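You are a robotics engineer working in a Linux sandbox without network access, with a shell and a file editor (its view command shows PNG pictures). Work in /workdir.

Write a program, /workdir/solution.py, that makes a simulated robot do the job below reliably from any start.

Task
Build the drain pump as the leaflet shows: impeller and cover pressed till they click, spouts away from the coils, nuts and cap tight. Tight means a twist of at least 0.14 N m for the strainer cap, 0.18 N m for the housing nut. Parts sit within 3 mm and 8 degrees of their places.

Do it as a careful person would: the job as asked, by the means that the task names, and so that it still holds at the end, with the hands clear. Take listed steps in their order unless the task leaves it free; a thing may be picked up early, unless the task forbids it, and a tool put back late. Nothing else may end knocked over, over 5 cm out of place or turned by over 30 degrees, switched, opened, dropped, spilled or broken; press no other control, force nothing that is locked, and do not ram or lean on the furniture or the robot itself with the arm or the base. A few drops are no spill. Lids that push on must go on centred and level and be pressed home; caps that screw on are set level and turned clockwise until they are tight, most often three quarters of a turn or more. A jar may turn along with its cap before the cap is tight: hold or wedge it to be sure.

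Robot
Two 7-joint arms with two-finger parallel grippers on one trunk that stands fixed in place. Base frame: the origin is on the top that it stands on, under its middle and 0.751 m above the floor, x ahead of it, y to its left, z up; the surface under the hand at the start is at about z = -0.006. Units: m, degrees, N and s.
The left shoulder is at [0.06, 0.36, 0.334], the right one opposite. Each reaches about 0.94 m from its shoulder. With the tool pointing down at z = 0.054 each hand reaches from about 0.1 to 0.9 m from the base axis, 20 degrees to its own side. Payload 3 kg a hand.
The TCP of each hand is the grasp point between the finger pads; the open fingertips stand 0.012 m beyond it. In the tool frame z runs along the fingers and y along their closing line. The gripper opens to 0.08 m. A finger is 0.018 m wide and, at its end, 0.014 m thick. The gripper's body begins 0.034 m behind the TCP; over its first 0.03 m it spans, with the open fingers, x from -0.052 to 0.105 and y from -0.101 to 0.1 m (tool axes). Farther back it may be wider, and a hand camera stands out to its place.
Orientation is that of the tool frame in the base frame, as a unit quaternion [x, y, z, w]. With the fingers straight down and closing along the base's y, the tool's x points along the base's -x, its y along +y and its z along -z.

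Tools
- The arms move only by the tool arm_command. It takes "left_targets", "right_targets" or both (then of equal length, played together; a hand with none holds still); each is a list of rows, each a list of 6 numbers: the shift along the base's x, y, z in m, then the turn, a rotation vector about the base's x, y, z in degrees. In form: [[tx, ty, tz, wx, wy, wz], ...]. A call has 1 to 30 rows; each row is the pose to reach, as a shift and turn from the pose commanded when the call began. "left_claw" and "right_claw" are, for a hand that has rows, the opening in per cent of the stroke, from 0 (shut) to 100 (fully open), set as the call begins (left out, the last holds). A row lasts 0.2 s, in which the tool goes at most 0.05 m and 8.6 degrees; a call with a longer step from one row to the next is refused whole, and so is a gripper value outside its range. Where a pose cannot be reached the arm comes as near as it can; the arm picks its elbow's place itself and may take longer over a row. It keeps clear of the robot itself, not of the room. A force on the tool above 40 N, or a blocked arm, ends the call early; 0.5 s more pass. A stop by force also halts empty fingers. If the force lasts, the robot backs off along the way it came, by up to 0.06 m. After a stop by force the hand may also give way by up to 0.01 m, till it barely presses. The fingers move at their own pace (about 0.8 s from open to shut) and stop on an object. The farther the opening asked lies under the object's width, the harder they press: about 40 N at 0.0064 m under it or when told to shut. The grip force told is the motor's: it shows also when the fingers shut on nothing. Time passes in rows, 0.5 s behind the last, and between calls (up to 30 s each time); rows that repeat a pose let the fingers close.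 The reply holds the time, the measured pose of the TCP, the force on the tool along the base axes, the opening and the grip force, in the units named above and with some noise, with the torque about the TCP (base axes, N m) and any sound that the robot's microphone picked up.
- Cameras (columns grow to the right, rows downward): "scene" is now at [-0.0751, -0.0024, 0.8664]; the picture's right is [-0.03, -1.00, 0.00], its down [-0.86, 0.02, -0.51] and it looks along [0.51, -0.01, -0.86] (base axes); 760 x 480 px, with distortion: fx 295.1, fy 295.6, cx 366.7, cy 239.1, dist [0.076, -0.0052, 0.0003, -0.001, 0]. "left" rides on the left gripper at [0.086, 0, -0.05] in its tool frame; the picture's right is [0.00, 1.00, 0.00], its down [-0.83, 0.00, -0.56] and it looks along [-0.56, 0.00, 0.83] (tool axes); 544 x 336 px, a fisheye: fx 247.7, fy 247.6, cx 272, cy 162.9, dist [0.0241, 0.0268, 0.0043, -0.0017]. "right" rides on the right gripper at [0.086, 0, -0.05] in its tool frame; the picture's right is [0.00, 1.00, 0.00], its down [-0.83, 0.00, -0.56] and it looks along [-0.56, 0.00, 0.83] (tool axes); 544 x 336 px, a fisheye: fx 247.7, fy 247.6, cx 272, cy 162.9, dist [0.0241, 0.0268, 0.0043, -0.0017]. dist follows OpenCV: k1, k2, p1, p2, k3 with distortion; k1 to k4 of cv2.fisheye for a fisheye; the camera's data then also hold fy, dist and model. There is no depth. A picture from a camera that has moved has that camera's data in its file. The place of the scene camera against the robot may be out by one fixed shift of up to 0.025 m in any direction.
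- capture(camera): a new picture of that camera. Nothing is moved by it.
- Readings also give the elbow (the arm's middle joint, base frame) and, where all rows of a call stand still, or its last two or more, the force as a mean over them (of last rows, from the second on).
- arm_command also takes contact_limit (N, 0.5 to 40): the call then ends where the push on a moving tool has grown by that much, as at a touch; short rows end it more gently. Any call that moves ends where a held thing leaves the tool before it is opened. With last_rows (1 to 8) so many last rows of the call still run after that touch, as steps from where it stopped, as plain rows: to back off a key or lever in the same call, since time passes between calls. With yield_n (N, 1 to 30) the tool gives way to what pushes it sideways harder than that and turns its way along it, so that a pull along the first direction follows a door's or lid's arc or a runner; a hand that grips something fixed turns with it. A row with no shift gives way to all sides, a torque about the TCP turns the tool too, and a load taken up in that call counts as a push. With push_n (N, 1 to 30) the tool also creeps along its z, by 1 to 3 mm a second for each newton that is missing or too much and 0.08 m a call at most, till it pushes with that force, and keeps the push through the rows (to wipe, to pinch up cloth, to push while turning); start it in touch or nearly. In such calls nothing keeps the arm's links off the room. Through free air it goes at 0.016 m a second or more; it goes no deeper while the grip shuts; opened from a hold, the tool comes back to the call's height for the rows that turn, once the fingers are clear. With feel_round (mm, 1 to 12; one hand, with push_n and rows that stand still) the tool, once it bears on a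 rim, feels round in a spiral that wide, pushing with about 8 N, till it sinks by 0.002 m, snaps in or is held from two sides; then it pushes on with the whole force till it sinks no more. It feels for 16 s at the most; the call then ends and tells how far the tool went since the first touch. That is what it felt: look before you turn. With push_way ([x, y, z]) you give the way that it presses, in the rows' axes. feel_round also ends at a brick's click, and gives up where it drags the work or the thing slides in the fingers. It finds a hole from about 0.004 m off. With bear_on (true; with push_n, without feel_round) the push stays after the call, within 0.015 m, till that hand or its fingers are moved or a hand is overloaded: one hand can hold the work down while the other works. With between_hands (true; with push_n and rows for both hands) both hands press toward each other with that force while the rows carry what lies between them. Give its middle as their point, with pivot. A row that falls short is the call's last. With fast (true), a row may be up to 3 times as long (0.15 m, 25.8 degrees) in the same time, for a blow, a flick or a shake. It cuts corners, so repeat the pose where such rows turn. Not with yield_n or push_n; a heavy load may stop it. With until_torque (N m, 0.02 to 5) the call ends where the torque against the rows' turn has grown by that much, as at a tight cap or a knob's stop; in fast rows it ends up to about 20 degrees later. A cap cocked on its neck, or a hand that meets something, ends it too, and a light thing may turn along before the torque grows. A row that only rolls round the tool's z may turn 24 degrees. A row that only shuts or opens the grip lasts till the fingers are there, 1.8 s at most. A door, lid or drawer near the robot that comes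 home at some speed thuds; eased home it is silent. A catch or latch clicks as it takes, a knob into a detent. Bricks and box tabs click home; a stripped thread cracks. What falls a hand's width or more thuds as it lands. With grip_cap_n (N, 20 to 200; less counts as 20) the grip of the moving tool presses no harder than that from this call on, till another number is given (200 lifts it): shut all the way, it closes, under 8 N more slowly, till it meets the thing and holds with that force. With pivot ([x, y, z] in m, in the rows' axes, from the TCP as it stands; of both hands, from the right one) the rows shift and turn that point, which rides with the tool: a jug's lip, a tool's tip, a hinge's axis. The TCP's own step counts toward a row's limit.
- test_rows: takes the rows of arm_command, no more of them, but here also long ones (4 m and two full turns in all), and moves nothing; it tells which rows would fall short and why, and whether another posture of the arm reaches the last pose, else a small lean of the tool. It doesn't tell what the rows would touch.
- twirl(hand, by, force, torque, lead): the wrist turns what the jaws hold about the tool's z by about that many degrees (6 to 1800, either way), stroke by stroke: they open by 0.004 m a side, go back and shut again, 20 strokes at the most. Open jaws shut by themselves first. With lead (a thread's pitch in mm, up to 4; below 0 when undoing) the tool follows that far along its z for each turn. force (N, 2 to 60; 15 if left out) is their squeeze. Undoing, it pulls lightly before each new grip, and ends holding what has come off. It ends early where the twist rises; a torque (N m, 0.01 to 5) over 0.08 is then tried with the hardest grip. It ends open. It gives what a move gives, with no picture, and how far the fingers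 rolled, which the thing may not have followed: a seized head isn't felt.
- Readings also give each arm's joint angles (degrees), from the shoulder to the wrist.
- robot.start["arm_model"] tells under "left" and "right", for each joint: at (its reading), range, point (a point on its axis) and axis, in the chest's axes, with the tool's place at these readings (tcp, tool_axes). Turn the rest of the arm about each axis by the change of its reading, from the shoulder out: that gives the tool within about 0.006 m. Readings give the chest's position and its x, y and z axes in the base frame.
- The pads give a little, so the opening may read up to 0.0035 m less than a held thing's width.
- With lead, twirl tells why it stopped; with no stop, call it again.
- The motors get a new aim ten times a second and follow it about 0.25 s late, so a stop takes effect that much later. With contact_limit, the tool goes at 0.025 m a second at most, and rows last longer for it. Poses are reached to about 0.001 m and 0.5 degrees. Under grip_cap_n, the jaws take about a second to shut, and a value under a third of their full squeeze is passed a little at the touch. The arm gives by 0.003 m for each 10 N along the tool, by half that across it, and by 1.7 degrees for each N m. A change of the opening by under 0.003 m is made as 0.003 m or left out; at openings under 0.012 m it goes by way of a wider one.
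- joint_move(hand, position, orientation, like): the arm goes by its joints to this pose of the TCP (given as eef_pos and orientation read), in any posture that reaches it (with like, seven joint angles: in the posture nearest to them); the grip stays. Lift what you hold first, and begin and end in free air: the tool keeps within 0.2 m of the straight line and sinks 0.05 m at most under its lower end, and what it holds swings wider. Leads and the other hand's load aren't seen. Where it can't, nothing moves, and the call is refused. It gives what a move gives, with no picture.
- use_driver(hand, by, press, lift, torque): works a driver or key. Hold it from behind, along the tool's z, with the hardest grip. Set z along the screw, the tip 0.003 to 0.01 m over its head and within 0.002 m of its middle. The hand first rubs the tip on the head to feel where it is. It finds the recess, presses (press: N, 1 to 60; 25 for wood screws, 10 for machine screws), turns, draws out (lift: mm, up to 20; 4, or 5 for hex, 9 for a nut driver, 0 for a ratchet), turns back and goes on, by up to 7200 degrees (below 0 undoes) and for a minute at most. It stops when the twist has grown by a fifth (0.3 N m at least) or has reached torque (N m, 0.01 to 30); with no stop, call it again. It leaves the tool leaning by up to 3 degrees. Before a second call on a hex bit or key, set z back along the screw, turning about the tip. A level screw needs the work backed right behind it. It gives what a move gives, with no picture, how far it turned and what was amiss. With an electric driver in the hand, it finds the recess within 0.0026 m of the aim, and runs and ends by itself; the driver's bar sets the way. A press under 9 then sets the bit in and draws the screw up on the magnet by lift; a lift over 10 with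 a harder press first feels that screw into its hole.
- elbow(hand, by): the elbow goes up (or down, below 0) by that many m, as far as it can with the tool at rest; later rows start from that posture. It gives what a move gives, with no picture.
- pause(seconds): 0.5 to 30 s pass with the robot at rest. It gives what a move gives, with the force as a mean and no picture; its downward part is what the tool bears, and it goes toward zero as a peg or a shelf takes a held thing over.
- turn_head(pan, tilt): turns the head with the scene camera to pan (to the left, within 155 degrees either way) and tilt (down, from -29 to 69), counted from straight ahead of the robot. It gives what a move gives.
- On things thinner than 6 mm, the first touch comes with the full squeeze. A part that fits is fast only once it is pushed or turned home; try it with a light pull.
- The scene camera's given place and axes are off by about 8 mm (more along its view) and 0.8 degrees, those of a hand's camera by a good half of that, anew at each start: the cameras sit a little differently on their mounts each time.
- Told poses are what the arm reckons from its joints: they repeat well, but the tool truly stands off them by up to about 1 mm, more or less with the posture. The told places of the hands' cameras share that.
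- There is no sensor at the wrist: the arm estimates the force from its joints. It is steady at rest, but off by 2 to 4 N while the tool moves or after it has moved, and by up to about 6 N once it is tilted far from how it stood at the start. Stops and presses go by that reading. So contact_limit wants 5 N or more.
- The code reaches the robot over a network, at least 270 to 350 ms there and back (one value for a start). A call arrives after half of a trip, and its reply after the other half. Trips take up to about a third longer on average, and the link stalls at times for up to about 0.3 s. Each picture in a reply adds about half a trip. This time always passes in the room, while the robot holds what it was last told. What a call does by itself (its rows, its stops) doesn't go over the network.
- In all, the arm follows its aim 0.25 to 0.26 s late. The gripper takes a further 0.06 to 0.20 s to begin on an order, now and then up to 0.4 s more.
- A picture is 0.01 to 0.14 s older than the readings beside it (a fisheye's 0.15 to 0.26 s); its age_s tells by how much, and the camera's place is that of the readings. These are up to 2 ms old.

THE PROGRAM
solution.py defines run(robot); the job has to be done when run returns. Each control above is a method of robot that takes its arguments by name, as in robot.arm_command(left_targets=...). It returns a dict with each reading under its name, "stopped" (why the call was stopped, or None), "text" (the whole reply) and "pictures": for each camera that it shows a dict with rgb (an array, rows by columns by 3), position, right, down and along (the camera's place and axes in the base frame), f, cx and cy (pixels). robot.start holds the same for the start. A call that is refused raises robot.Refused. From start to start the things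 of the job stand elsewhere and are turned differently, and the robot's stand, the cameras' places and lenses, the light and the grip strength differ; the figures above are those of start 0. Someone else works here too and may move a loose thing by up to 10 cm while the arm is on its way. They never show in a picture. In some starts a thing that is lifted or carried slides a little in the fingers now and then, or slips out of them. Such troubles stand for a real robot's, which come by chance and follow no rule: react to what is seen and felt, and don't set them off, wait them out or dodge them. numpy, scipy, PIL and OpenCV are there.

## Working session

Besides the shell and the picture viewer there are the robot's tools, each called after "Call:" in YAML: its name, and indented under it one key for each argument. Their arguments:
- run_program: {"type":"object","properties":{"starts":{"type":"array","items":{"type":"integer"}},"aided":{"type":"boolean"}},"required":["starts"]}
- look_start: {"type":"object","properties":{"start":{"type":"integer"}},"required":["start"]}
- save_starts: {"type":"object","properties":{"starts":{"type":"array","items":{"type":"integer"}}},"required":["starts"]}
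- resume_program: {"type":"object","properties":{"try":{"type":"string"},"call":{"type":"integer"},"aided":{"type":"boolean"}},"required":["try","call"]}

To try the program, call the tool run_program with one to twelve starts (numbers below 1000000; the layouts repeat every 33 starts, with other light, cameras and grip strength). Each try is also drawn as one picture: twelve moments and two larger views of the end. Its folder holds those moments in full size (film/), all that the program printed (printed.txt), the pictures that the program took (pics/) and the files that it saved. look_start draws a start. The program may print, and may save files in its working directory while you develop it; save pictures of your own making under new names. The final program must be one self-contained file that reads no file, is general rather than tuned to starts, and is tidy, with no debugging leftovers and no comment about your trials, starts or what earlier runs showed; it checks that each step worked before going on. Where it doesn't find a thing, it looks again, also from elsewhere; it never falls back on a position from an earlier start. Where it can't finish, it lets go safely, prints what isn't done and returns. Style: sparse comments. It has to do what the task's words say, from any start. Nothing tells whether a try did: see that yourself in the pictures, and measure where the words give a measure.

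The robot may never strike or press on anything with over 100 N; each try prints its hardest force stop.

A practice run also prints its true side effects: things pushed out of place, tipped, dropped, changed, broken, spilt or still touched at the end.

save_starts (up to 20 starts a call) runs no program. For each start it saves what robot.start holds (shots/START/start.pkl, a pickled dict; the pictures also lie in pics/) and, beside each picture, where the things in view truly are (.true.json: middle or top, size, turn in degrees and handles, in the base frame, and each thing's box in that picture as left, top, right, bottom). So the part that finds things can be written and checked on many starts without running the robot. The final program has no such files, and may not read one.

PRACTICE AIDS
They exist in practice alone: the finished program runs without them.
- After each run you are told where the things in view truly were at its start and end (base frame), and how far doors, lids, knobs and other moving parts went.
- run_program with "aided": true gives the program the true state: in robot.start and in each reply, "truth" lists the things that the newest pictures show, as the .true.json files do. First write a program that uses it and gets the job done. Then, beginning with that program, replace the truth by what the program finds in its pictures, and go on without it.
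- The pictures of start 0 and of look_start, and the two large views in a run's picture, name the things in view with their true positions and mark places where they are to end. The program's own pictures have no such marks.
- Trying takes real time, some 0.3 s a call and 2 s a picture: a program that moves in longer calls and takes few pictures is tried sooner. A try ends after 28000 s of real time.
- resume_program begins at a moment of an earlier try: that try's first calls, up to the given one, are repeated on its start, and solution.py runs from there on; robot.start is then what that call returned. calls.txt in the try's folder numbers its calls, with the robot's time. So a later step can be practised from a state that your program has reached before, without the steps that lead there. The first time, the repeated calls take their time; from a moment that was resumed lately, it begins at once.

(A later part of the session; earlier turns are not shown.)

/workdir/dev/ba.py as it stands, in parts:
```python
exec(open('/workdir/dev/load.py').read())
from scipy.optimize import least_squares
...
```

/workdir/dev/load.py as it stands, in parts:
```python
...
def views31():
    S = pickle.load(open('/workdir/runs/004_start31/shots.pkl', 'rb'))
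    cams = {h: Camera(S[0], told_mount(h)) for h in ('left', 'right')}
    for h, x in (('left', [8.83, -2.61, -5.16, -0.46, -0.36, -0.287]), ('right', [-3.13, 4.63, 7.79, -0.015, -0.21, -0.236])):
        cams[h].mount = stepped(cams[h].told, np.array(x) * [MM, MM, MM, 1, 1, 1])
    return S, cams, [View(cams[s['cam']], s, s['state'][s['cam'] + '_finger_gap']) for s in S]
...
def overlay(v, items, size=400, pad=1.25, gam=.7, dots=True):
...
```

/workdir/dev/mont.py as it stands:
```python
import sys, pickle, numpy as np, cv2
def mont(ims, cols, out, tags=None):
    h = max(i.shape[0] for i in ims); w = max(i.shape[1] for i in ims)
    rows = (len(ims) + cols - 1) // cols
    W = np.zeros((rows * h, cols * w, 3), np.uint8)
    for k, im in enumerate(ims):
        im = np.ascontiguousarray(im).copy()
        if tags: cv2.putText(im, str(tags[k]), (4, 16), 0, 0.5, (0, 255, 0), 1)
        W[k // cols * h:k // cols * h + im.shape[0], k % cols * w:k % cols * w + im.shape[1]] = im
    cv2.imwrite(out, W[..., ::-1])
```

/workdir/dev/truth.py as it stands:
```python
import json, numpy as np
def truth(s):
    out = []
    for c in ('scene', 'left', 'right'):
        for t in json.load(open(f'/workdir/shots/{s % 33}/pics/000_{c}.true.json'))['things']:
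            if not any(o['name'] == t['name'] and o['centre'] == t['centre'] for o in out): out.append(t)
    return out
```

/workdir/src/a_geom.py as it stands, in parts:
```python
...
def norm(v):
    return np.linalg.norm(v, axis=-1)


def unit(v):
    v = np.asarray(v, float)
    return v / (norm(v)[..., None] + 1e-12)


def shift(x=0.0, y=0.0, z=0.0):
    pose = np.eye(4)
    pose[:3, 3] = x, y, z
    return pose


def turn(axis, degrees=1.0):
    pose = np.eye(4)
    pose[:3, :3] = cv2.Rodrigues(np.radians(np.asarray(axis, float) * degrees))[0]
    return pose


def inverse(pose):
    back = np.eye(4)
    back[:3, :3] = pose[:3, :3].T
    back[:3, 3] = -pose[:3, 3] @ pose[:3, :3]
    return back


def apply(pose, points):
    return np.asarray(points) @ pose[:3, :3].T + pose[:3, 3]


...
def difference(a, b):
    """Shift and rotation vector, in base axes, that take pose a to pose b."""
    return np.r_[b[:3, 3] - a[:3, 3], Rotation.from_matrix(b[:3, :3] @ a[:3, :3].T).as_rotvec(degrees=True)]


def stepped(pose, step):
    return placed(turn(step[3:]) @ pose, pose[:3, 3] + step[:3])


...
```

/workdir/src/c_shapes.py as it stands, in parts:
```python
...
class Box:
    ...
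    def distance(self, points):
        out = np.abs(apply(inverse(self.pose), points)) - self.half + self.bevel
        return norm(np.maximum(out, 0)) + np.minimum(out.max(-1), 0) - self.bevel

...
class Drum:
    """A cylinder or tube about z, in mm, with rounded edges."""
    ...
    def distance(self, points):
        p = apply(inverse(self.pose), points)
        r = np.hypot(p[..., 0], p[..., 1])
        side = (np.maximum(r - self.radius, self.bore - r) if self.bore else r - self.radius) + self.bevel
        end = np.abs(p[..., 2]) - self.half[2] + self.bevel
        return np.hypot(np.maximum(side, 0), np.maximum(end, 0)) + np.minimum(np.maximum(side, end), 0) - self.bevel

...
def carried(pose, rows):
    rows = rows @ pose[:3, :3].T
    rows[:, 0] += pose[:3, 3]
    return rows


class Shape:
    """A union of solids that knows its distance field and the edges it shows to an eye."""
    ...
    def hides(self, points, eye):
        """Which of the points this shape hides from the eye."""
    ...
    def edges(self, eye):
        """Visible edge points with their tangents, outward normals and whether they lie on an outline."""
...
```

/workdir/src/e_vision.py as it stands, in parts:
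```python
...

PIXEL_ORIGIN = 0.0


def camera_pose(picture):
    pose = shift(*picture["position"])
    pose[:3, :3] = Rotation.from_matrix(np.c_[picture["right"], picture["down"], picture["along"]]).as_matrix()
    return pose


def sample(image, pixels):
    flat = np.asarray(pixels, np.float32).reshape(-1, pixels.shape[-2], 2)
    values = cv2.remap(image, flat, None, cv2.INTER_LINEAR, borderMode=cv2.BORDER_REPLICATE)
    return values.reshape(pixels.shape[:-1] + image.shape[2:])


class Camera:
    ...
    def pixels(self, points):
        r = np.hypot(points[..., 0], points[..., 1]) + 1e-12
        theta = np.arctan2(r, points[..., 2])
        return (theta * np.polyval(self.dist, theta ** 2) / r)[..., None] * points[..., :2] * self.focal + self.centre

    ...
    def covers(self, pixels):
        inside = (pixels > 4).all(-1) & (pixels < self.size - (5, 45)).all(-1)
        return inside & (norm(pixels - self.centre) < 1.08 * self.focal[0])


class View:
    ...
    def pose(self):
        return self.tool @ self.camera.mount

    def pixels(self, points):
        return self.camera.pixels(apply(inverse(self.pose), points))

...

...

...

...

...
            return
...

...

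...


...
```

View /workdir/v/a.png

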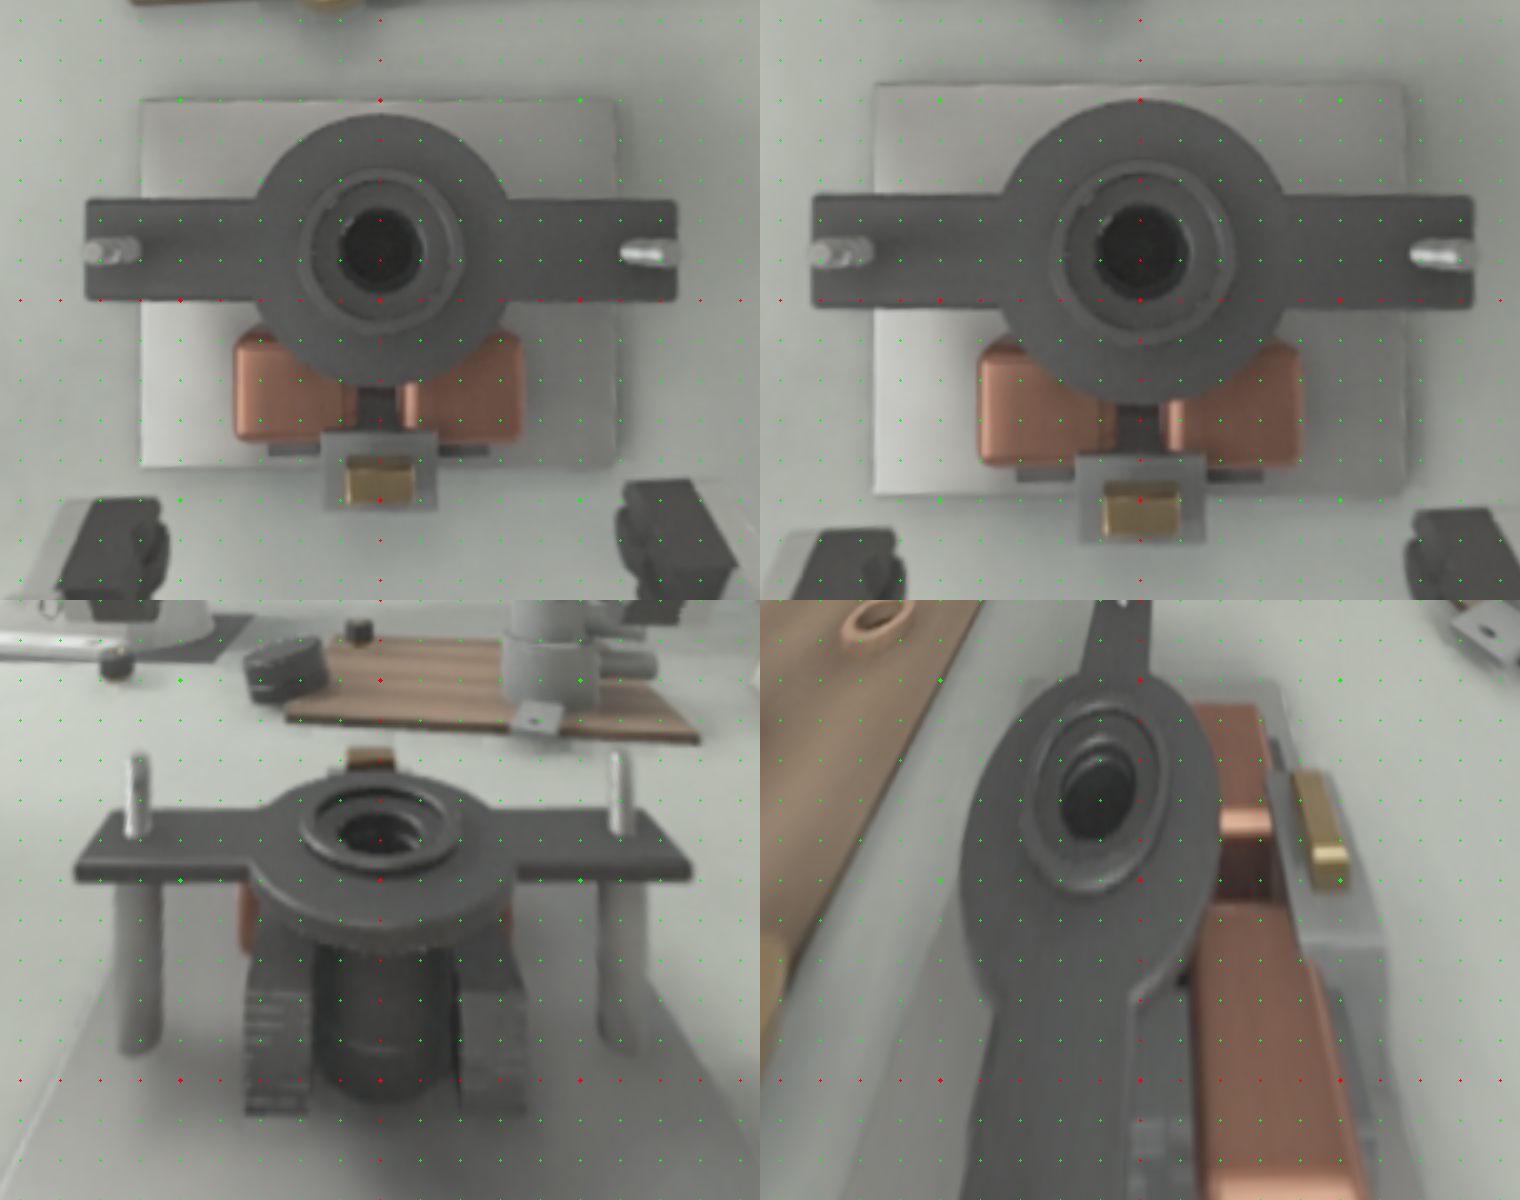

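```bash
cd /workdir; ls src dev; cat > src/d_models.py <<'EOF'
def both_sides(make):
    return [make(s) for s in (-1, 1)]


STUD = 62.0
TERMINAL = -60.0
MOTOR = Shape(
    Box((-80, -75, 0), (80, 50, 4), 0.5),
    Drum(34, 54, 60, bore=17, bevel=0.7),
    Drum(20.5, 59, 63, bore=17, bevel=0.7),
    Drum(19, 4, 57, bore=11),
    Box((-15, -70, 4), (15, -50, 42), 0.5),
    Box((-9, TERMINAL - 5, 42), (9, TERMINAL + 5, 52), 1),
    Box((-36, -62, 4), (36, -50, 28), seen=False),
    *both_sides(lambda s: Box((25 * s, -12.5, 54), (74 * s, 12.5, 60), 0.7)),
    *both_sides(lambda s: Drum(3, 60, 80, bevel=1, pose=shift(s * STUD * MM))),
    *both_sides(lambda s: Drum(6, 4, 54, pose=shift(s * STUD * MM))),
    *both_sides(lambda s: Box((8 * s, -54, 4), (42 * s, -22, 36), 3)),
    *both_sides(lambda s: Box((19 * s, -22, 4), (34 * s, 17, 34))))
ROTOR = Shape(Drum(10, 0, 36, bevel=1), Drum(6, 36, 54, bevel=0.5), Drum(3, 54, 66, bevel=1))
BEARING = Shape(Drum(16, 0, 12, bore=6.8, bevel=1))
IMPELLER = Shape(Drum(20, 0, 2, bevel=0.5), Drum(6.5, 2, 18, bevel=0.5),
                 *[Box((-19, -1, 2), (19, 1, 14), pose=turn(Z, a)) for a in (30, 90, 150)])
SEAL = Shape(Drum(26, 0, 9, bore=21.5, bevel=1))
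STRAINER = Shape(Drum(18.5, 0, 30, bore=16, bevel=0.7), Drum(17, 0, 2, seen=False), Drum(6, 2, 50, bevel=0.5))
CAP = Shape(Drum(28.5, 0, 29, bevel=1))
NUT = Shape(Drum(12.5, 7, 22, bore=3.5, bevel=1.5), Drum(7, 0, 7, bore=3.5))
COVER = Shape(Box((-13, -9, 0), (13, 9, 18), 0.3))
HOUSING = Shape(Drum(30, 0, 36, bevel=1), Drum(24, 36, 78, bore=20, bevel=0.5),
                *both_sides(lambda s: Box((25 * s, -12.5, 0), (74 * s, 12.5, 6), 0.5)))


EOF
python - <<'EOF'
s=open('/workdir/src/e_vision.py').read()
s=s.replace("\nPIXEL_ORIGIN = 0.0\n\n","\n\n").replace("def camera_pose","PIXEL_ORIGIN = 0.0\n\n\ndef camera_pose")
s+='''class Sight:
    """The edges that a shape should show in a view, and where the picture has them."""

    def __init__(self, view, shape, pose, others=()):
        self.view = view
        eye = view.pose[:3, 3]
        rows, outline = shape.edges(apply(inverse(pose), eye))
        points = apply(pose, rows[:, 0])
        shown = view.camera.covers(view.pixels(points))
        self.expected = len(rows)
        for other, place in others:
            shown &= ~other.hides(apply(inverse(place), points), apply(inverse(place), eye))
        self.rows, self.outline = rows[shown], outline[shown]

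    def project(self, pose):
        rows = carried(inverse(self.view.pose) @ pose, self.rows)
        rows[:, 1:] = rows[:, :1] + 0.1 * MM * rows[:, 1:]
        at, ahead, out = self.view.camera.pixels(rows).transpose(1, 0, 2)
        across = unit(ahead - at)[:, ::-1] * (1, -1)
        return at, across * np.where(dot(across, out - at) < 0, -1, 1)[:, None]

    def measure(self, pose, spread):
        """Finds the nearest clear edge across each model edge, within about twice the spread in pixels."""
        at, self.across = self.project(pose)
        if not len(at):
            self.found, self.offset, self.weight = at, np.zeros(0), np.zeros(0)
            return
        steps = np.arange(-int(4 * spread) - 3, int(4 * spread) + 4) * 0.5
        line = at[:, None] + steps[:, None] * self.across[:, None]
        along = (self.across[:, ::-1] * (1, -1))[:, None]
        profile = sum(sample(self.view.image, line + k * along) for k in (-1, 0, 1)) / 3
        slope = norm((profile[:, 2:] - profile[:, :-2]) @ CONTRAST)
        slope /= edge_level(profile.mean((1, 2)))[:, None]
        before, middle, after = slope[:, :-2], slope[:, 1:-1], slope[:, 2:]
        peaks = (middle >= before) & (middle > after)
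        merit = peaks * middle / (1 + 0.15 * middle) * np.exp(-0.5 * (steps[2:-2] / spread) ** 2)
        best = np.arange(len(at)), merit.argmax(1)
        bend = np.maximum(2 * middle - before - after, 1e-6)[best]
        self.offset = steps[2:-2][best[1]] + np.clip(0.25 * (after - before)[best] / bend, -0.25, 0.25)
        self.weight = peaks[best] * middle[best] ** 2 / (1 + middle[best] ** 2)
        self.found = at + self.offset[:, None] * self.across

    def misfit(self, pose):
        return dot(self.view.pixels(apply(pose, self.rows[:, 0])) - self.found, self.across)

    def support(self):
        return self.weight * np.exp(-0.5 * (self.offset / 0.8) ** 2)


CONTRAST = np.array([[0.33, 1.0, 0.4], [0.34, -1.0, 0.4], [0.33, 0.0, -0.8]], np.float32)
POSE_UNITS = np.array([MM, MM, MM, 1, 1, 1])


def edge_level(brightness):
    """The slope, in grey levels per pixel, from which on an edge counts."""
    return 1.2 + 0.02 * brightness


def adjust(scenery, doubt, spreads):
    """Fits parameters to the edges in the pictures.

    scenery maps the parameters to a list of (view, shape, pose, occluders); doubt is how far each may be off.
    Returns the parameters, the sights and the parameters' covariance.
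    """
    doubt = np.asarray(doubt, float)
    x = np.zeros(len(doubt))
    for k, spread in enumerate(spreads):
        items = scenery(x)
        if k % 3 == 0:
            sights = [Sight(*item) for item in items]
        for sight, item in zip(sights, items):
            sight.measure(item[2], spread)

        def misfit(values):
            return np.concatenate([sight.misfit(item[2]) for sight, item in zip(sights, scenery(values))])

        errors = misfit(x)
        slopes = np.stack([(misfit(x + 0.01 * e) - errors) / 0.01 for e in np.eye(len(x))], axis=1)
        clarity, step = np.concatenate([s.weight * np.where(s.outline, 1, 0.4) for s in sights]), 0 * x
        for _ in range(4):
            weights = clarity / (1 + ((errors + slopes @ step) / (0.6 * spread)) ** 2) ** 2
            normal = slopes.T @ (weights[:, None] * slopes) + np.diag(doubt ** -2)
            step = -np.linalg.solve(normal, slopes.T @ (weights * errors) + x / doubt ** 2)
        x = x + step
    for sight, item in zip(sights, scenery(x)):
        sight.measure(item[2], 1.0)
    return x, sights, np.linalg.inv(normal)


def support(sights):
    """The share of the expected edges that the pictures show."""
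    weights = np.concatenate([np.where(s.outline, 1, 0.4) for s in sights])
    return float(np.concatenate([s.support() for s in sights]) @ weights / (weights.sum() + 5))


'''
open('/workdir/src/e_vision.py','w').write(s)
EOF
cat > dev/dims.py <<'EOF'
exec(open('/workdir/dev/load.py').read())
def face_offsets(shape, sights, poses, quiet=False):
    """least squares shift of every face (mm, outward positive)"""
    keys = {}; R = []; b = []; w = []
    for s, T in zip(sights, poses):
        s.measure(T, 1.5)
        P = s.rows[:, 0]; D = np.array([abs(q.distance(P)) + (0 if q.seen else 1) for q in shape.solids])
        e0 = s.misfit(T); G = np.stack([(s.misfit(T @ shift(*(a * .01 * MM))) - e0) / .01 for a in np.eye(3)], 1)
        for i, p in enumerate(P):
            best = None
            for k in np.flatnonzero(D[:, i] < .15 * MM):
                q = shape.solids[k]; l = apply(inverse(q.pose), p); g = G[i] @ q.pose[:3, :3]; row = {}; m = q.bevel + .05 * MM
                if isinstance(q, Box):
                    for a in range(3):
                        if abs(l[a]) > q.half[a] - m: row[(k, 'xyz'[a] + '-+'[int(l[a] > 0)])] = g[a]
                else:
                    r = np.hypot(l[0], l[1])
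                    if abs(l[2]) > q.half[2] - m: row[(k, 'z' + '-+'[int(l[2] > 0)])] = g[2]
                    if r > q.radius - m: row[(k, 'r')] = g[:2] @ l[:2] / r
                    elif q.bore and r < q.bore + m: row[(k, 'bore')] = g[:2] @ l[:2] / r
                    n = len(row)
                    if norm(q.pose[:2, 3]) > 1e-4 and ((k, 'r') in row or (k, 'bore') in row): row[(k, 'cx')] = g[0]; row[(k, 'cy')] = g[1]
                if best is None or len(row) > len(best): best = row
            if best:
                for k in best: keys.setdefault(k, len(keys))
                R.append(best); b.append(-e0[i]); w.append(s.weight[i] * (1 if s.outline[i] else .3))
    A = np.zeros((len(R), len(keys)))
    for i, r in enumerate(R):
        for k, v in r.items(): A[i, keys[k]] = v
    b = np.array(b); w = np.array(w); x = np.zeros(len(keys))
    for c in (3, 2, 1, .7, .7):
        ww = w / (1 + ((A @ x - b) / c) ** 2) ** 2; N = A.T @ (ww[:, None] * A) + np.eye(len(keys)) * .3; x = np.linalg.solve(N, A.T @ (ww * b))
    sd = np.sqrt(np.diag(np.linalg.inv(N)))
    for k, q in enumerate(shape.solids):
        o = []
        for (kk, n), j in sorted(keys.items()):
            if kk != k or sd[j] > .8: continue
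            c = q.pose[:3, 3] @ q.pose[:3, :3]
            base = {'r': getattr(q, 'radius', 0), 'bore': getattr(q, 'bore', 0), 'cx': c[0], 'cy': c[1]}.get(n)
            if base is None: a = 'xyz'.index(n[0]); base = c[a] + q.half[a] * (1 if n[1] == '+' else -1)
            o.append(f'{n} {base / MM + x[j]:.1f}({x[j]:+.1f})')
        print(k, type(q).__name__, ' '.join(o))
def fit_pose(views, shape, T, spreads=(4, 3, 2, 1.5, 1, 1), doubt=(5, 5, 5, 10, 10, 10), others=()):
    x, sights, C = adjust(lambda x: [(v, shape, stepped(T, x * POSE_UNITS), others) for v in views], doubt, spreads)
    return stepped(T, x * POSE_UNITS), sights
EOF
cat > /tmp/t.py <<'EOF'
exec(open('/workdir/dev/dims.py').read())
S,cams,V=views31()
M=shift(.288,.076,0)@turn(Z,-2)@shift(0,.0125,0)
t=time.time()
T,si=fit_pose(V[9:21],MOTOR,M); print(time.time()-t,difference(M,T)/POSE_UNITS,support(si))
face_offsets(MOTOR,si,[T]*12)
T2,si=fit_pose(V[66:72],MOTOR,M); print(difference(M,T2)/POSE_UNITS,support(si))
face_offsets(MOTOR,si,[T2]*12)
mont([overlay(V[i],[(MOTOR,T if i<30 else T2)],700,1.0) for i in (9,14,69,71)],2,'v/a.png')
EOF
python /tmp/t.py
```

```text
dev:
ba.py
e1.py
e2.py
load.py
mont.py
truth.py
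xlib.py

src:
a_geom.py
b_kin.py
c_shapes.py
e_vision.py
1.0587716102600098 [ 0.4281 -0.4193 -0.2085 -0.4982 -0.1137 -0.1137] 0.54771672861907
0 Box x+ 79.1(-0.9) x- -79.6(+0.4) y+ 49.5(-0.5) y- -74.2(+0.8) z+ 6.0(+2.0) z- -1.8(-1.8)
1 Drum r 34.0(+0.0) z+ 59.7(-0.3) z- 54.4(+0.4)
2 Drum bore 16.9(-0.1) r 20.1(-0.4) z+ 63.0(+0.0)
3 Drum bore 10.5(-0.5) r 18.0(-1.0) z+ 59.2(+2.2)
4 Box x+ 15.8(+0.8) x- -15.7(-0.7) y+ -49.8(+0.2) y- -71.2(-1.2) z+ 43.4(+1.4)
5 Box x+ 8.9(-0.1) x- -9.0(+0.0) y+ -55.7(-0.7) y- -65.6(-0.6) z+ 53.2(+1.2) z- 43.3(+1.3)
6 Box 
7 Box x- -73.6(+0.4) y+ 12.8(+0.3) y- -12.7(-0.2) z+ 59.7(-0.3) z- 54.9(+0.9)
8 Box x+ 73.7(-0.3) y+ 12.8(+0.3) y- -12.6(-0.1) z+ 59.4(-0.6) z- 54.8(+0.8)
9 Drum cx -62.0(-0.0) cy 0.0(+0.0) r 2.9(-0.1) z+ 79.6(-0.4) z- 60.2(+0.2)
10 Drum cx 62.2(+0.2) cy -0.1(-0.1) r 2.8(-0.2) z+ 79.4(-0.6) z- 59.8(-0.2)
11 Drum cx -61.9(+0.1) cy 0.5(+0.5) r 5.7(-0.3) z- 7.7(+3.7)
12 Drum cx 62.0(+0.0) cy 0.2(+0.2) r 5.9(-0.1) z- 6.7(+2.7)
13 Box x+ -6.8(+1.2) x- -41.5(+0.5) y+ -23.9(-1.9) y- -53.2(+0.8) z+ 38.2(+2.2)
14 Box x+ 41.7(-0.3) x- 7.4(-0.6) y+ -23.8(-1.8) y- -53.9(+0.1) z+ 38.2(+2.2) z- 5.9(+1.9)
15 Box x+ -18.0(+1.0) x- -32.6(+1.4) y+ 17.4(+0.4) y- -23.7(-1.7) z+ 33.3(-0.7) z- 3.7(-0.3)
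16 Box x+ 32.4(-1.6) x- 19.1(+0.1) y+ 17.8(+0.8) y- -23.1(-1.1) z+ 34.2(+0.2) z- 4.3(+0.3)
[ 0.4777  0.0934  0.1158 -0.2779  0.074  -0.2402] 0.507395431809657
0 Box x+ 79.5(-0.5) x- -79.2(+0.8) y+ 49.1(-0.9) y- -74.1(+0.9) z+ 6.0(+2.0) z- -2.1(-2.1)
1 Drum r 33.7(-0.3) z+ 59.9(-0.1) z- 53.9(-0.1)
2 Drum bore 16.5(-0.5) r 20.4(-0.1) z+ 63.2(+0.2)
3 Drum bore 10.6(-0.4) r 17.9(-1.1) z+ 58.9(+1.9)
4 Box x+ 15.1(+0.1) x- -16.1(-1.1) y+ -49.6(+0.4) y- -70.6(-0.6) z+ 43.7(+1.7) z- 5.7(+1.7)
5 Box x+ 8.5(-0.5) x- -9.3(-0.3) y+ -55.4(-0.4) y- -65.3(-0.3) z+ 53.2(+1.2) z- 43.3(+1.3)
6 Box 
7 Box x- -73.6(+0.4) y+ 12.5(+0.0) y- -12.5(-0.0) z+ 59.8(-0.2) z- 54.6(+0.6)
8 Box x+ 72.8(-1.2) y+ 12.5(+0.0) y- -12.7(-0.2) z+ 59.6(-0.4) z- 54.7(+0.7)
9 Drum cx -62.1(-0.1) cy 0.1(+0.1) r 2.7(-0.3) z+ 79.9(-0.1) z- 59.8(-0.2)
10 Drum cx 61.9(-0.1) cy -0.0(-0.0) r 2.6(-0.4) z+ 79.7(-0.3) z- 59.6(-0.4)
11 Drum cx -62.3(-0.3) cy 0.6(+0.6) r 5.9(-0.1) z- 7.3(+3.3)
12 Drum cx 61.5(-0.5) cy 0.3(+0.3) r 5.8(-0.2)
13 Box x+ -7.3(+0.7) x- -41.8(+0.2) y+ -23.8(-1.8) y- -53.8(+0.2) z+ 38.1(+2.1) z- 6.8(+2.8)
14 Box x+ 40.7(-1.3) x- 6.8(-1.2) y+ -24.0(-2.0) y- -54.6(-0.6) z+ 38.9(+2.9)
15 Box x+ -17.9(+1.1) x- -33.2(+0.8) y+ 17.3(+0.3) y- -23.3(-1.3) z+ 34.6(+0.6)
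16 Box x+ 31.5(-2.5) z+ 34.2(+0.2)
```

View /workdir/v/a.png

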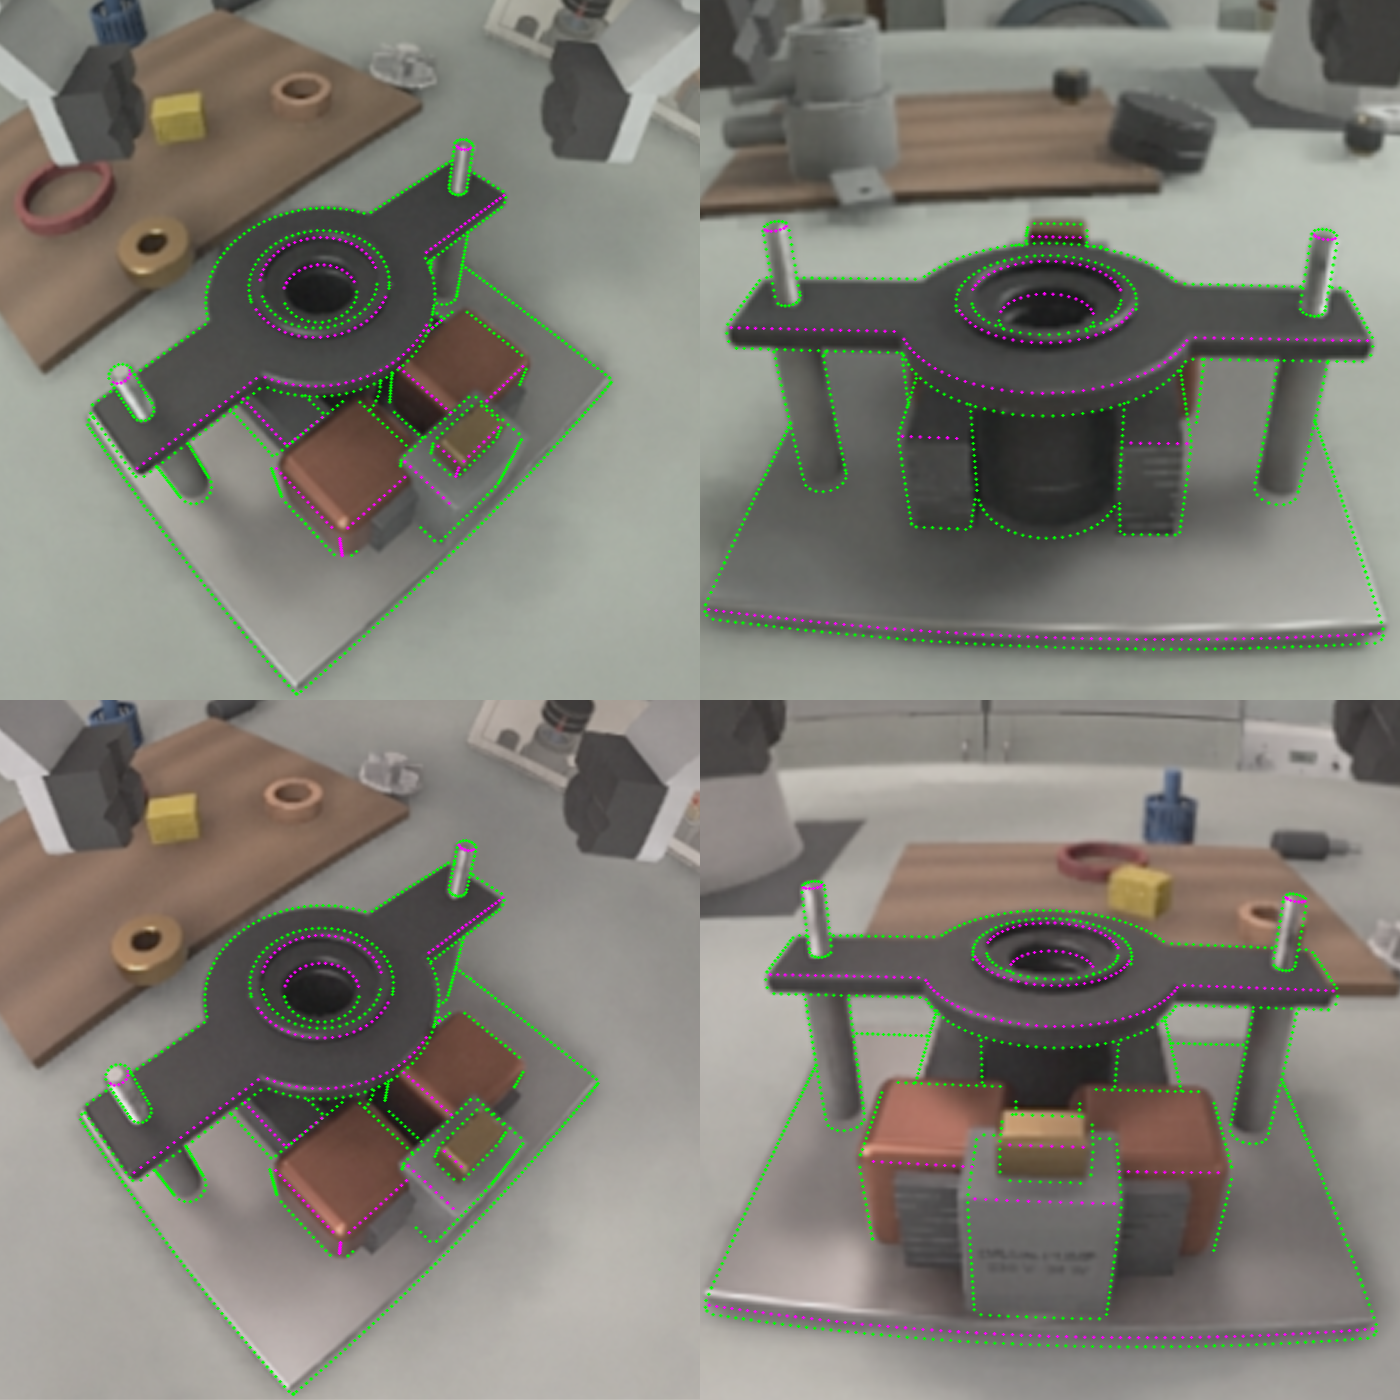

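```bash
cd /workdir; python - <<'EOF'
s=open('/workdir/src/d_models.py').read()
a=s.index('STUD = '); b=s.index('ROTOR = ')
s=s[:a]+'''STUD = 62.0
TERMINAL = -60.5
MOTOR = Shape(
    Box((-80, -75, 0), (80, 50, 6), 1.2),
    Drum(34, 54, 60, bore=17, bevel=1),
    Drum(20.5, 59, 63, bore=17, bevel=0.7),
    Drum(18, 6, 59, bore=10.7),
    Box((-16, -71, 6), (16, -50, 44), 0.8),
    Box((-9, TERMINAL - 5, 44), (9, TERMINAL + 5, 54), 1.2),
    Box((-33, -62, 6), (33, -50, 34), seen=False),
    *both_sides(lambda s: Box((25 * s, -13, 54), (74 * s, 13, 60), 1.2)),
    *both_sides(lambda s: Drum(3, 60, 80, bevel=1, pose=shift(s * STUD * MM))),
    *both_sides(lambda s: Drum(6, 6, 54, pose=shift(s * STUD * MM))),
    *both_sides(lambda s: Box((7.5 * s, -54, 6), (42 * s, -24, 39), 3)),
    *both_sides(lambda s: Box((18 * s, -24, 6), (33 * s, 18, 34), 0.5)))
'''+s[b:]
open('/workdir/src/d_models.py','w').write(s)
EOF
cat > /tmp/t.py <<'EOF'
exec(open('/workdir/dev/dims.py').read())
S,cams,V=views31()
M=shift(.2884,.076,0)@turn(Z,-2.15)@shift(0,.0125,0)
out={}
for h,I in (('left',list(range(9,21))+[21,22,23,25,4,5]),('right',list(range(66,78))+[106,109])):
  cam=cams[h]; m0=cam.mount.copy(); f0=cam.focal.copy(); c0=cam.centre.copy()
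  for free in (1,0):
    def sc(x):
        cam.mount=stepped(m0,x[6:12]*POSE_UNITS); cam.focal=f0*(1+x[12]/100); cam.centre=c0+x[13:15]
        return [(V[i],MOTOR,stepped(M,x[:6]*POSE_UNITS),()) for i in I]
    x,si,C=adjust(sc,[5,5,5,.001,.001,2]+[5,5,5,1,1,1]+([3,5,5] if free else [.001]*3),(3,2,1.5,1,1,1,1,1))
    print(h,x.round(2),support(si),'\n sd',np.sqrt(np.diag(C)).round(2)); print(difference(cam.told,cam.mount)/POSE_UNITS)
  T=stepped(M,x[:6]*POSE_UNITS); out[h]=cam.mount
  face_offsets(MOTOR,si,[T]*len(I))
  for i in I[:12]:
    T1,s1=fit_pose([V[i]],MOTOR,T,(1.5,1,1),(3,3,3,.001,.001,1)); print(i,(difference(T,T1)/POSE_UNITS).round(2),round(support(s1),2))
pickle.dump(out,open('dev/mount31.pkl','wb'))
f=lambda s: cv2.resize((255*(s['rgb'][::-1,::-1][0:130,110:434]/255)**.6).astype(np.uint8),None,fx=3,fy=3,interpolation=cv2.INTER_CUBIC)
mont([f(S[i]) for i in (106,109,40,52)],2,'v/a.png')
EOF
python /tmp/t.py
```

```text
left [ 0.15  0.12 -0.36 -0.   -0.   -0.08  0.08  0.73  0.5  -0.24  0.29 -0.1  -0.29  1.61 -1.46] 0.6354277354266752 
 sd [0.02 0.02 0.06 0.   0.   0.02 0.06 0.08 0.12 0.08 0.08 0.06 0.06 0.5  0.37]
[ 8.908  -1.8787 -4.6617 -0.7005 -0.0748 -0.3869]
left [ 0.12  0.1  -0.25 -0.   -0.   -0.05  0.27  0.9   0.08  0.15 -0.05  0.1  -0.    0.   -0.  ] 0.6343393265339659 
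 sd [0.02 0.02 0.06 0.   0.   0.02 0.04 0.05 0.07 0.01 0.02 0.02 0.   0.   0.  ]
[ 9.1011 -1.7109 -5.0826 -0.3053 -0.4122 -0.1862]
0 Box x+ 79.7(-0.3) x- -79.6(+0.4) y+ 49.4(-0.6) y- -74.4(+0.6) z+ 6.6(+0.6) z- -1.9(-1.9)
1 Drum bore 17.3(+0.3) r 34.0(+0.0) z+ 59.9(-0.1) z- 53.9(-0.1)
2 Drum bore 17.0(-0.0) r 20.1(-0.4) z+ 62.8(-0.2) z- 59.8(+0.8)
3 Drum bore 10.6(-0.1) r 18.1(+0.1) z+ 59.3(+0.3) z- 7.5(+1.5)
4 Box x+ 15.9(-0.1) x- -15.9(+0.1) y+ -50.0(+0.0) y- -71.7(-0.7) z+ 44.1(+0.1) z- 6.7(+0.7)
5 Box x+ 9.0(+0.0) x- -9.0(-0.0) y+ -55.8(-0.3) y- -65.7(-0.2) z+ 53.8(-0.2) z- 43.6(-0.4)
6 Box 
7 Box x- -73.9(+0.1) y+ 12.9(-0.1) y- -12.8(+0.2) z+ 59.6(-0.4) z- 54.4(+0.4)
8 Box x+ 73.8(-0.2) y+ 13.0(-0.0) y- -12.6(+0.4) z+ 59.8(-0.2) z- 54.5(+0.5)
9 Drum cx -62.1(-0.1) cy 0.1(+0.1) r 2.9(-0.1) z+ 79.4(-0.6) z- 59.9(-0.1)
10 Drum cx 62.1(+0.1) cy 0.1(+0.1) r 2.9(-0.1) z+ 79.4(-0.6) z- 60.0(+0.0)
11 Drum cx -62.0(-0.0) cy 0.1(+0.1) r 5.9(-0.1) z- 7.6(+1.6)
12 Drum cx 62.0(+0.0) cy 0.2(+0.2) r 5.9(-0.1) z- 7.5(+1.5)
13 Box x+ -6.6(+0.9) x- -41.5(+0.5) y+ -24.8(-0.8) y- -55.1(-1.1) z+ 39.4(+0.4) z- 7.7(+1.7)
14 Box x+ 41.4(-0.6) x- 7.0(-0.5) y+ -24.7(-0.7) y- -55.0(-1.0) z+ 39.3(+0.3) z- 6.7(+0.7)
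15 Box x+ -17.3(+0.7) x- -32.1(+0.9) y+ 19.7(+1.7) y- -24.0(+0.0) z+ 34.9(+0.9) z- 6.5(+0.5)
16 Box x+ 32.1(-0.9) x- 17.1(-0.9) y+ 19.7(+1.7) y- -23.8(+0.2) z+ 35.0(+1.0) z- 6.6(+0.6)
9 [ 0.19  0.27 -0.24 -0.   -0.    0.31] 0.64
10 [ 0.37  0.24 -0.32  0.    0.    0.01] 0.61
11 [-0.    0.05 -0.71  0.   -0.    0.18] 0.66
12 [ 0.2  -0.25 -0.79 -0.   -0.    0.08] 0.7
13 [-0.15 -0.03  0.21 -0.    0.   -0.29] 0.62
14 [-0.23 -0.32 -0.24 -0.   -0.    0.31] 0.64
15 [-0.02 -0.34 -0.51 -0.    0.   -0.11] 0.69
16 [-0.09  0.04 -0.    0.   -0.    0.05] 0.65
17 [ 0.02  0.2   0.06  0.    0.   -0.1 ] 0.67
18 [-0.87  0.31 -0.73 -0.    0.    0.01] 0.67
19 [-0.3  -0.22 -0.71 -0.    0.   -0.02] 0.67
20 [ 0.16 -0.1  -0.24 -0.   -0.    0.09] 0.64
right [-0.49  0.12  0.28 -0.   -0.   -0.14  0.6  -0.57 -1.26 -0.08 -0.   -0.08 -0.26  0.07  0.66] 0.6358014594130119 
 sd [0.03 0.03 0.1  0.   0.   0.04 0.16 0.08 0.18 0.15 0.17 0.12 0.1  0.8  0.76]
[-2.5348  4.0603  6.5282 -0.097  -0.214  -0.3193]
right [-0.5   0.12  0.28  0.   -0.   -0.1   1.   -0.68 -1.59 -0.09  0.1  -0.11 -0.    0.    0.  ] 0.635246354250887 
 sd [0.03 0.03 0.1  0.   0.   0.03 0.06 0.07 0.11 0.03 0.02 0.02 0.   0.   0.  ]
[-2.1328  3.9495  6.2034 -0.1048 -0.1101 -0.3466]
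0 Box x+ 79.7(-0.3) x- -79.9(+0.1) y+ 49.4(-0.6) y- -75.0(-0.0) z+ 6.9(+0.9) z- 0.5(+0.5)
1 Drum bore 17.5(+0.5) r 34.1(+0.1) z+ 59.8(-0.2) z- 54.2(+0.2)
2 Drum bore 17.0(-0.0) r 20.1(-0.4) z+ 62.9(-0.1) z- 59.8(+0.8)
3 Drum bore 10.6(-0.1) r 18.0(-0.0) z+ 59.5(+0.5) z- 6.8(+0.8)
4 Box x+ 16.0(+0.0) x- -16.0(+0.0) y+ -50.1(-0.1) y- -71.9(-0.9) z+ 43.9(-0.1) z- 6.2(+0.2)
5 Box x+ 9.0(+0.0) x- -8.9(+0.1) y+ -56.2(-0.7) y- -65.9(-0.4) z+ 53.6(-0.4) z- 43.1(-0.9)
6 Box 
7 Box x- -74.0(-0.0) y+ 13.0(-0.0) y- -12.8(+0.2) z+ 59.6(-0.4) z- 54.3(+0.3)
8 Box x+ 74.1(+0.1) y+ 13.0(+0.0) y- -12.7(+0.3) z+ 59.6(-0.4) z- 54.4(+0.4)
9 Drum cx -62.2(-0.2) cy 0.1(+0.1) r 2.9(-0.1) z+ 79.7(-0.3) z- 59.8(-0.2)
10 Drum cx 62.6(+0.6) cy -0.0(-0.0) r 2.6(-0.4) z+ 79.8(-0.2) z- 59.6(-0.4)
11 Drum cx -62.2(-0.2) cy 0.3(+0.3) r 5.9(-0.1) z- 6.9(+0.9)
12 Drum cx 62.5(+0.5) cy 0.3(+0.3) r 5.9(-0.1) z- 7.0(+1.0)
13 Box x+ -6.7(+0.8) x- -41.5(+0.5) y+ -24.8(-0.8) y- -54.5(-0.5) z+ 39.1(+0.1) z- 6.9(+0.9)
14 Box x+ 41.8(-0.2) x- 6.3(-1.2) y+ -24.8(-0.8) y- -53.9(+0.1) z+ 38.9(-0.1) z- 5.0(-1.0)
15 Box x+ -17.4(+0.6) x- -32.0(+1.0) y+ 18.6(+0.6) y- -23.8(+0.2) z+ 34.5(+0.5) z- 6.0(-0.0)
16 Box x+ 32.2(-0.8) x- 17.2(-0.8) z+ 34.4(+0.4)
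66 [ 0.12 -0.07 -0.19 -0.   -0.    0.06] 0.69
67 [ 0.72  0.22 -0.54 -0.   -0.   -0.09] 0.65
68 [-0.16 -0.23 -0.09 -0.   -0.    0.06] 0.65
69 [-0.25 -0.11  0.21 -0.    0.    0.17] 0.63
70 [-0.22 -0.11 -0.06  0.    0.   -0.05] 0.6
71 [ 0.25 -0.34  0.07  0.    0.   -0.14] 0.66
72 [-0.01 -0.18  0.1  -0.    0.    0.08] 0.65
73 [-0.36  0.02 -0.27 -0.    0.    0.09] 0.64
74 [ 0.06  0.27  0.02  0.    0.   -0.07] 0.64
75 [ 0.15  0.08 -0.03  0.    0.   -0.03] 0.64
76 [-0.27  0.01  0.14  0.   -0.    0.04] 0.64
77 [ 0.05  0.11  0.05  0.   -0.    0.17] 0.62
```

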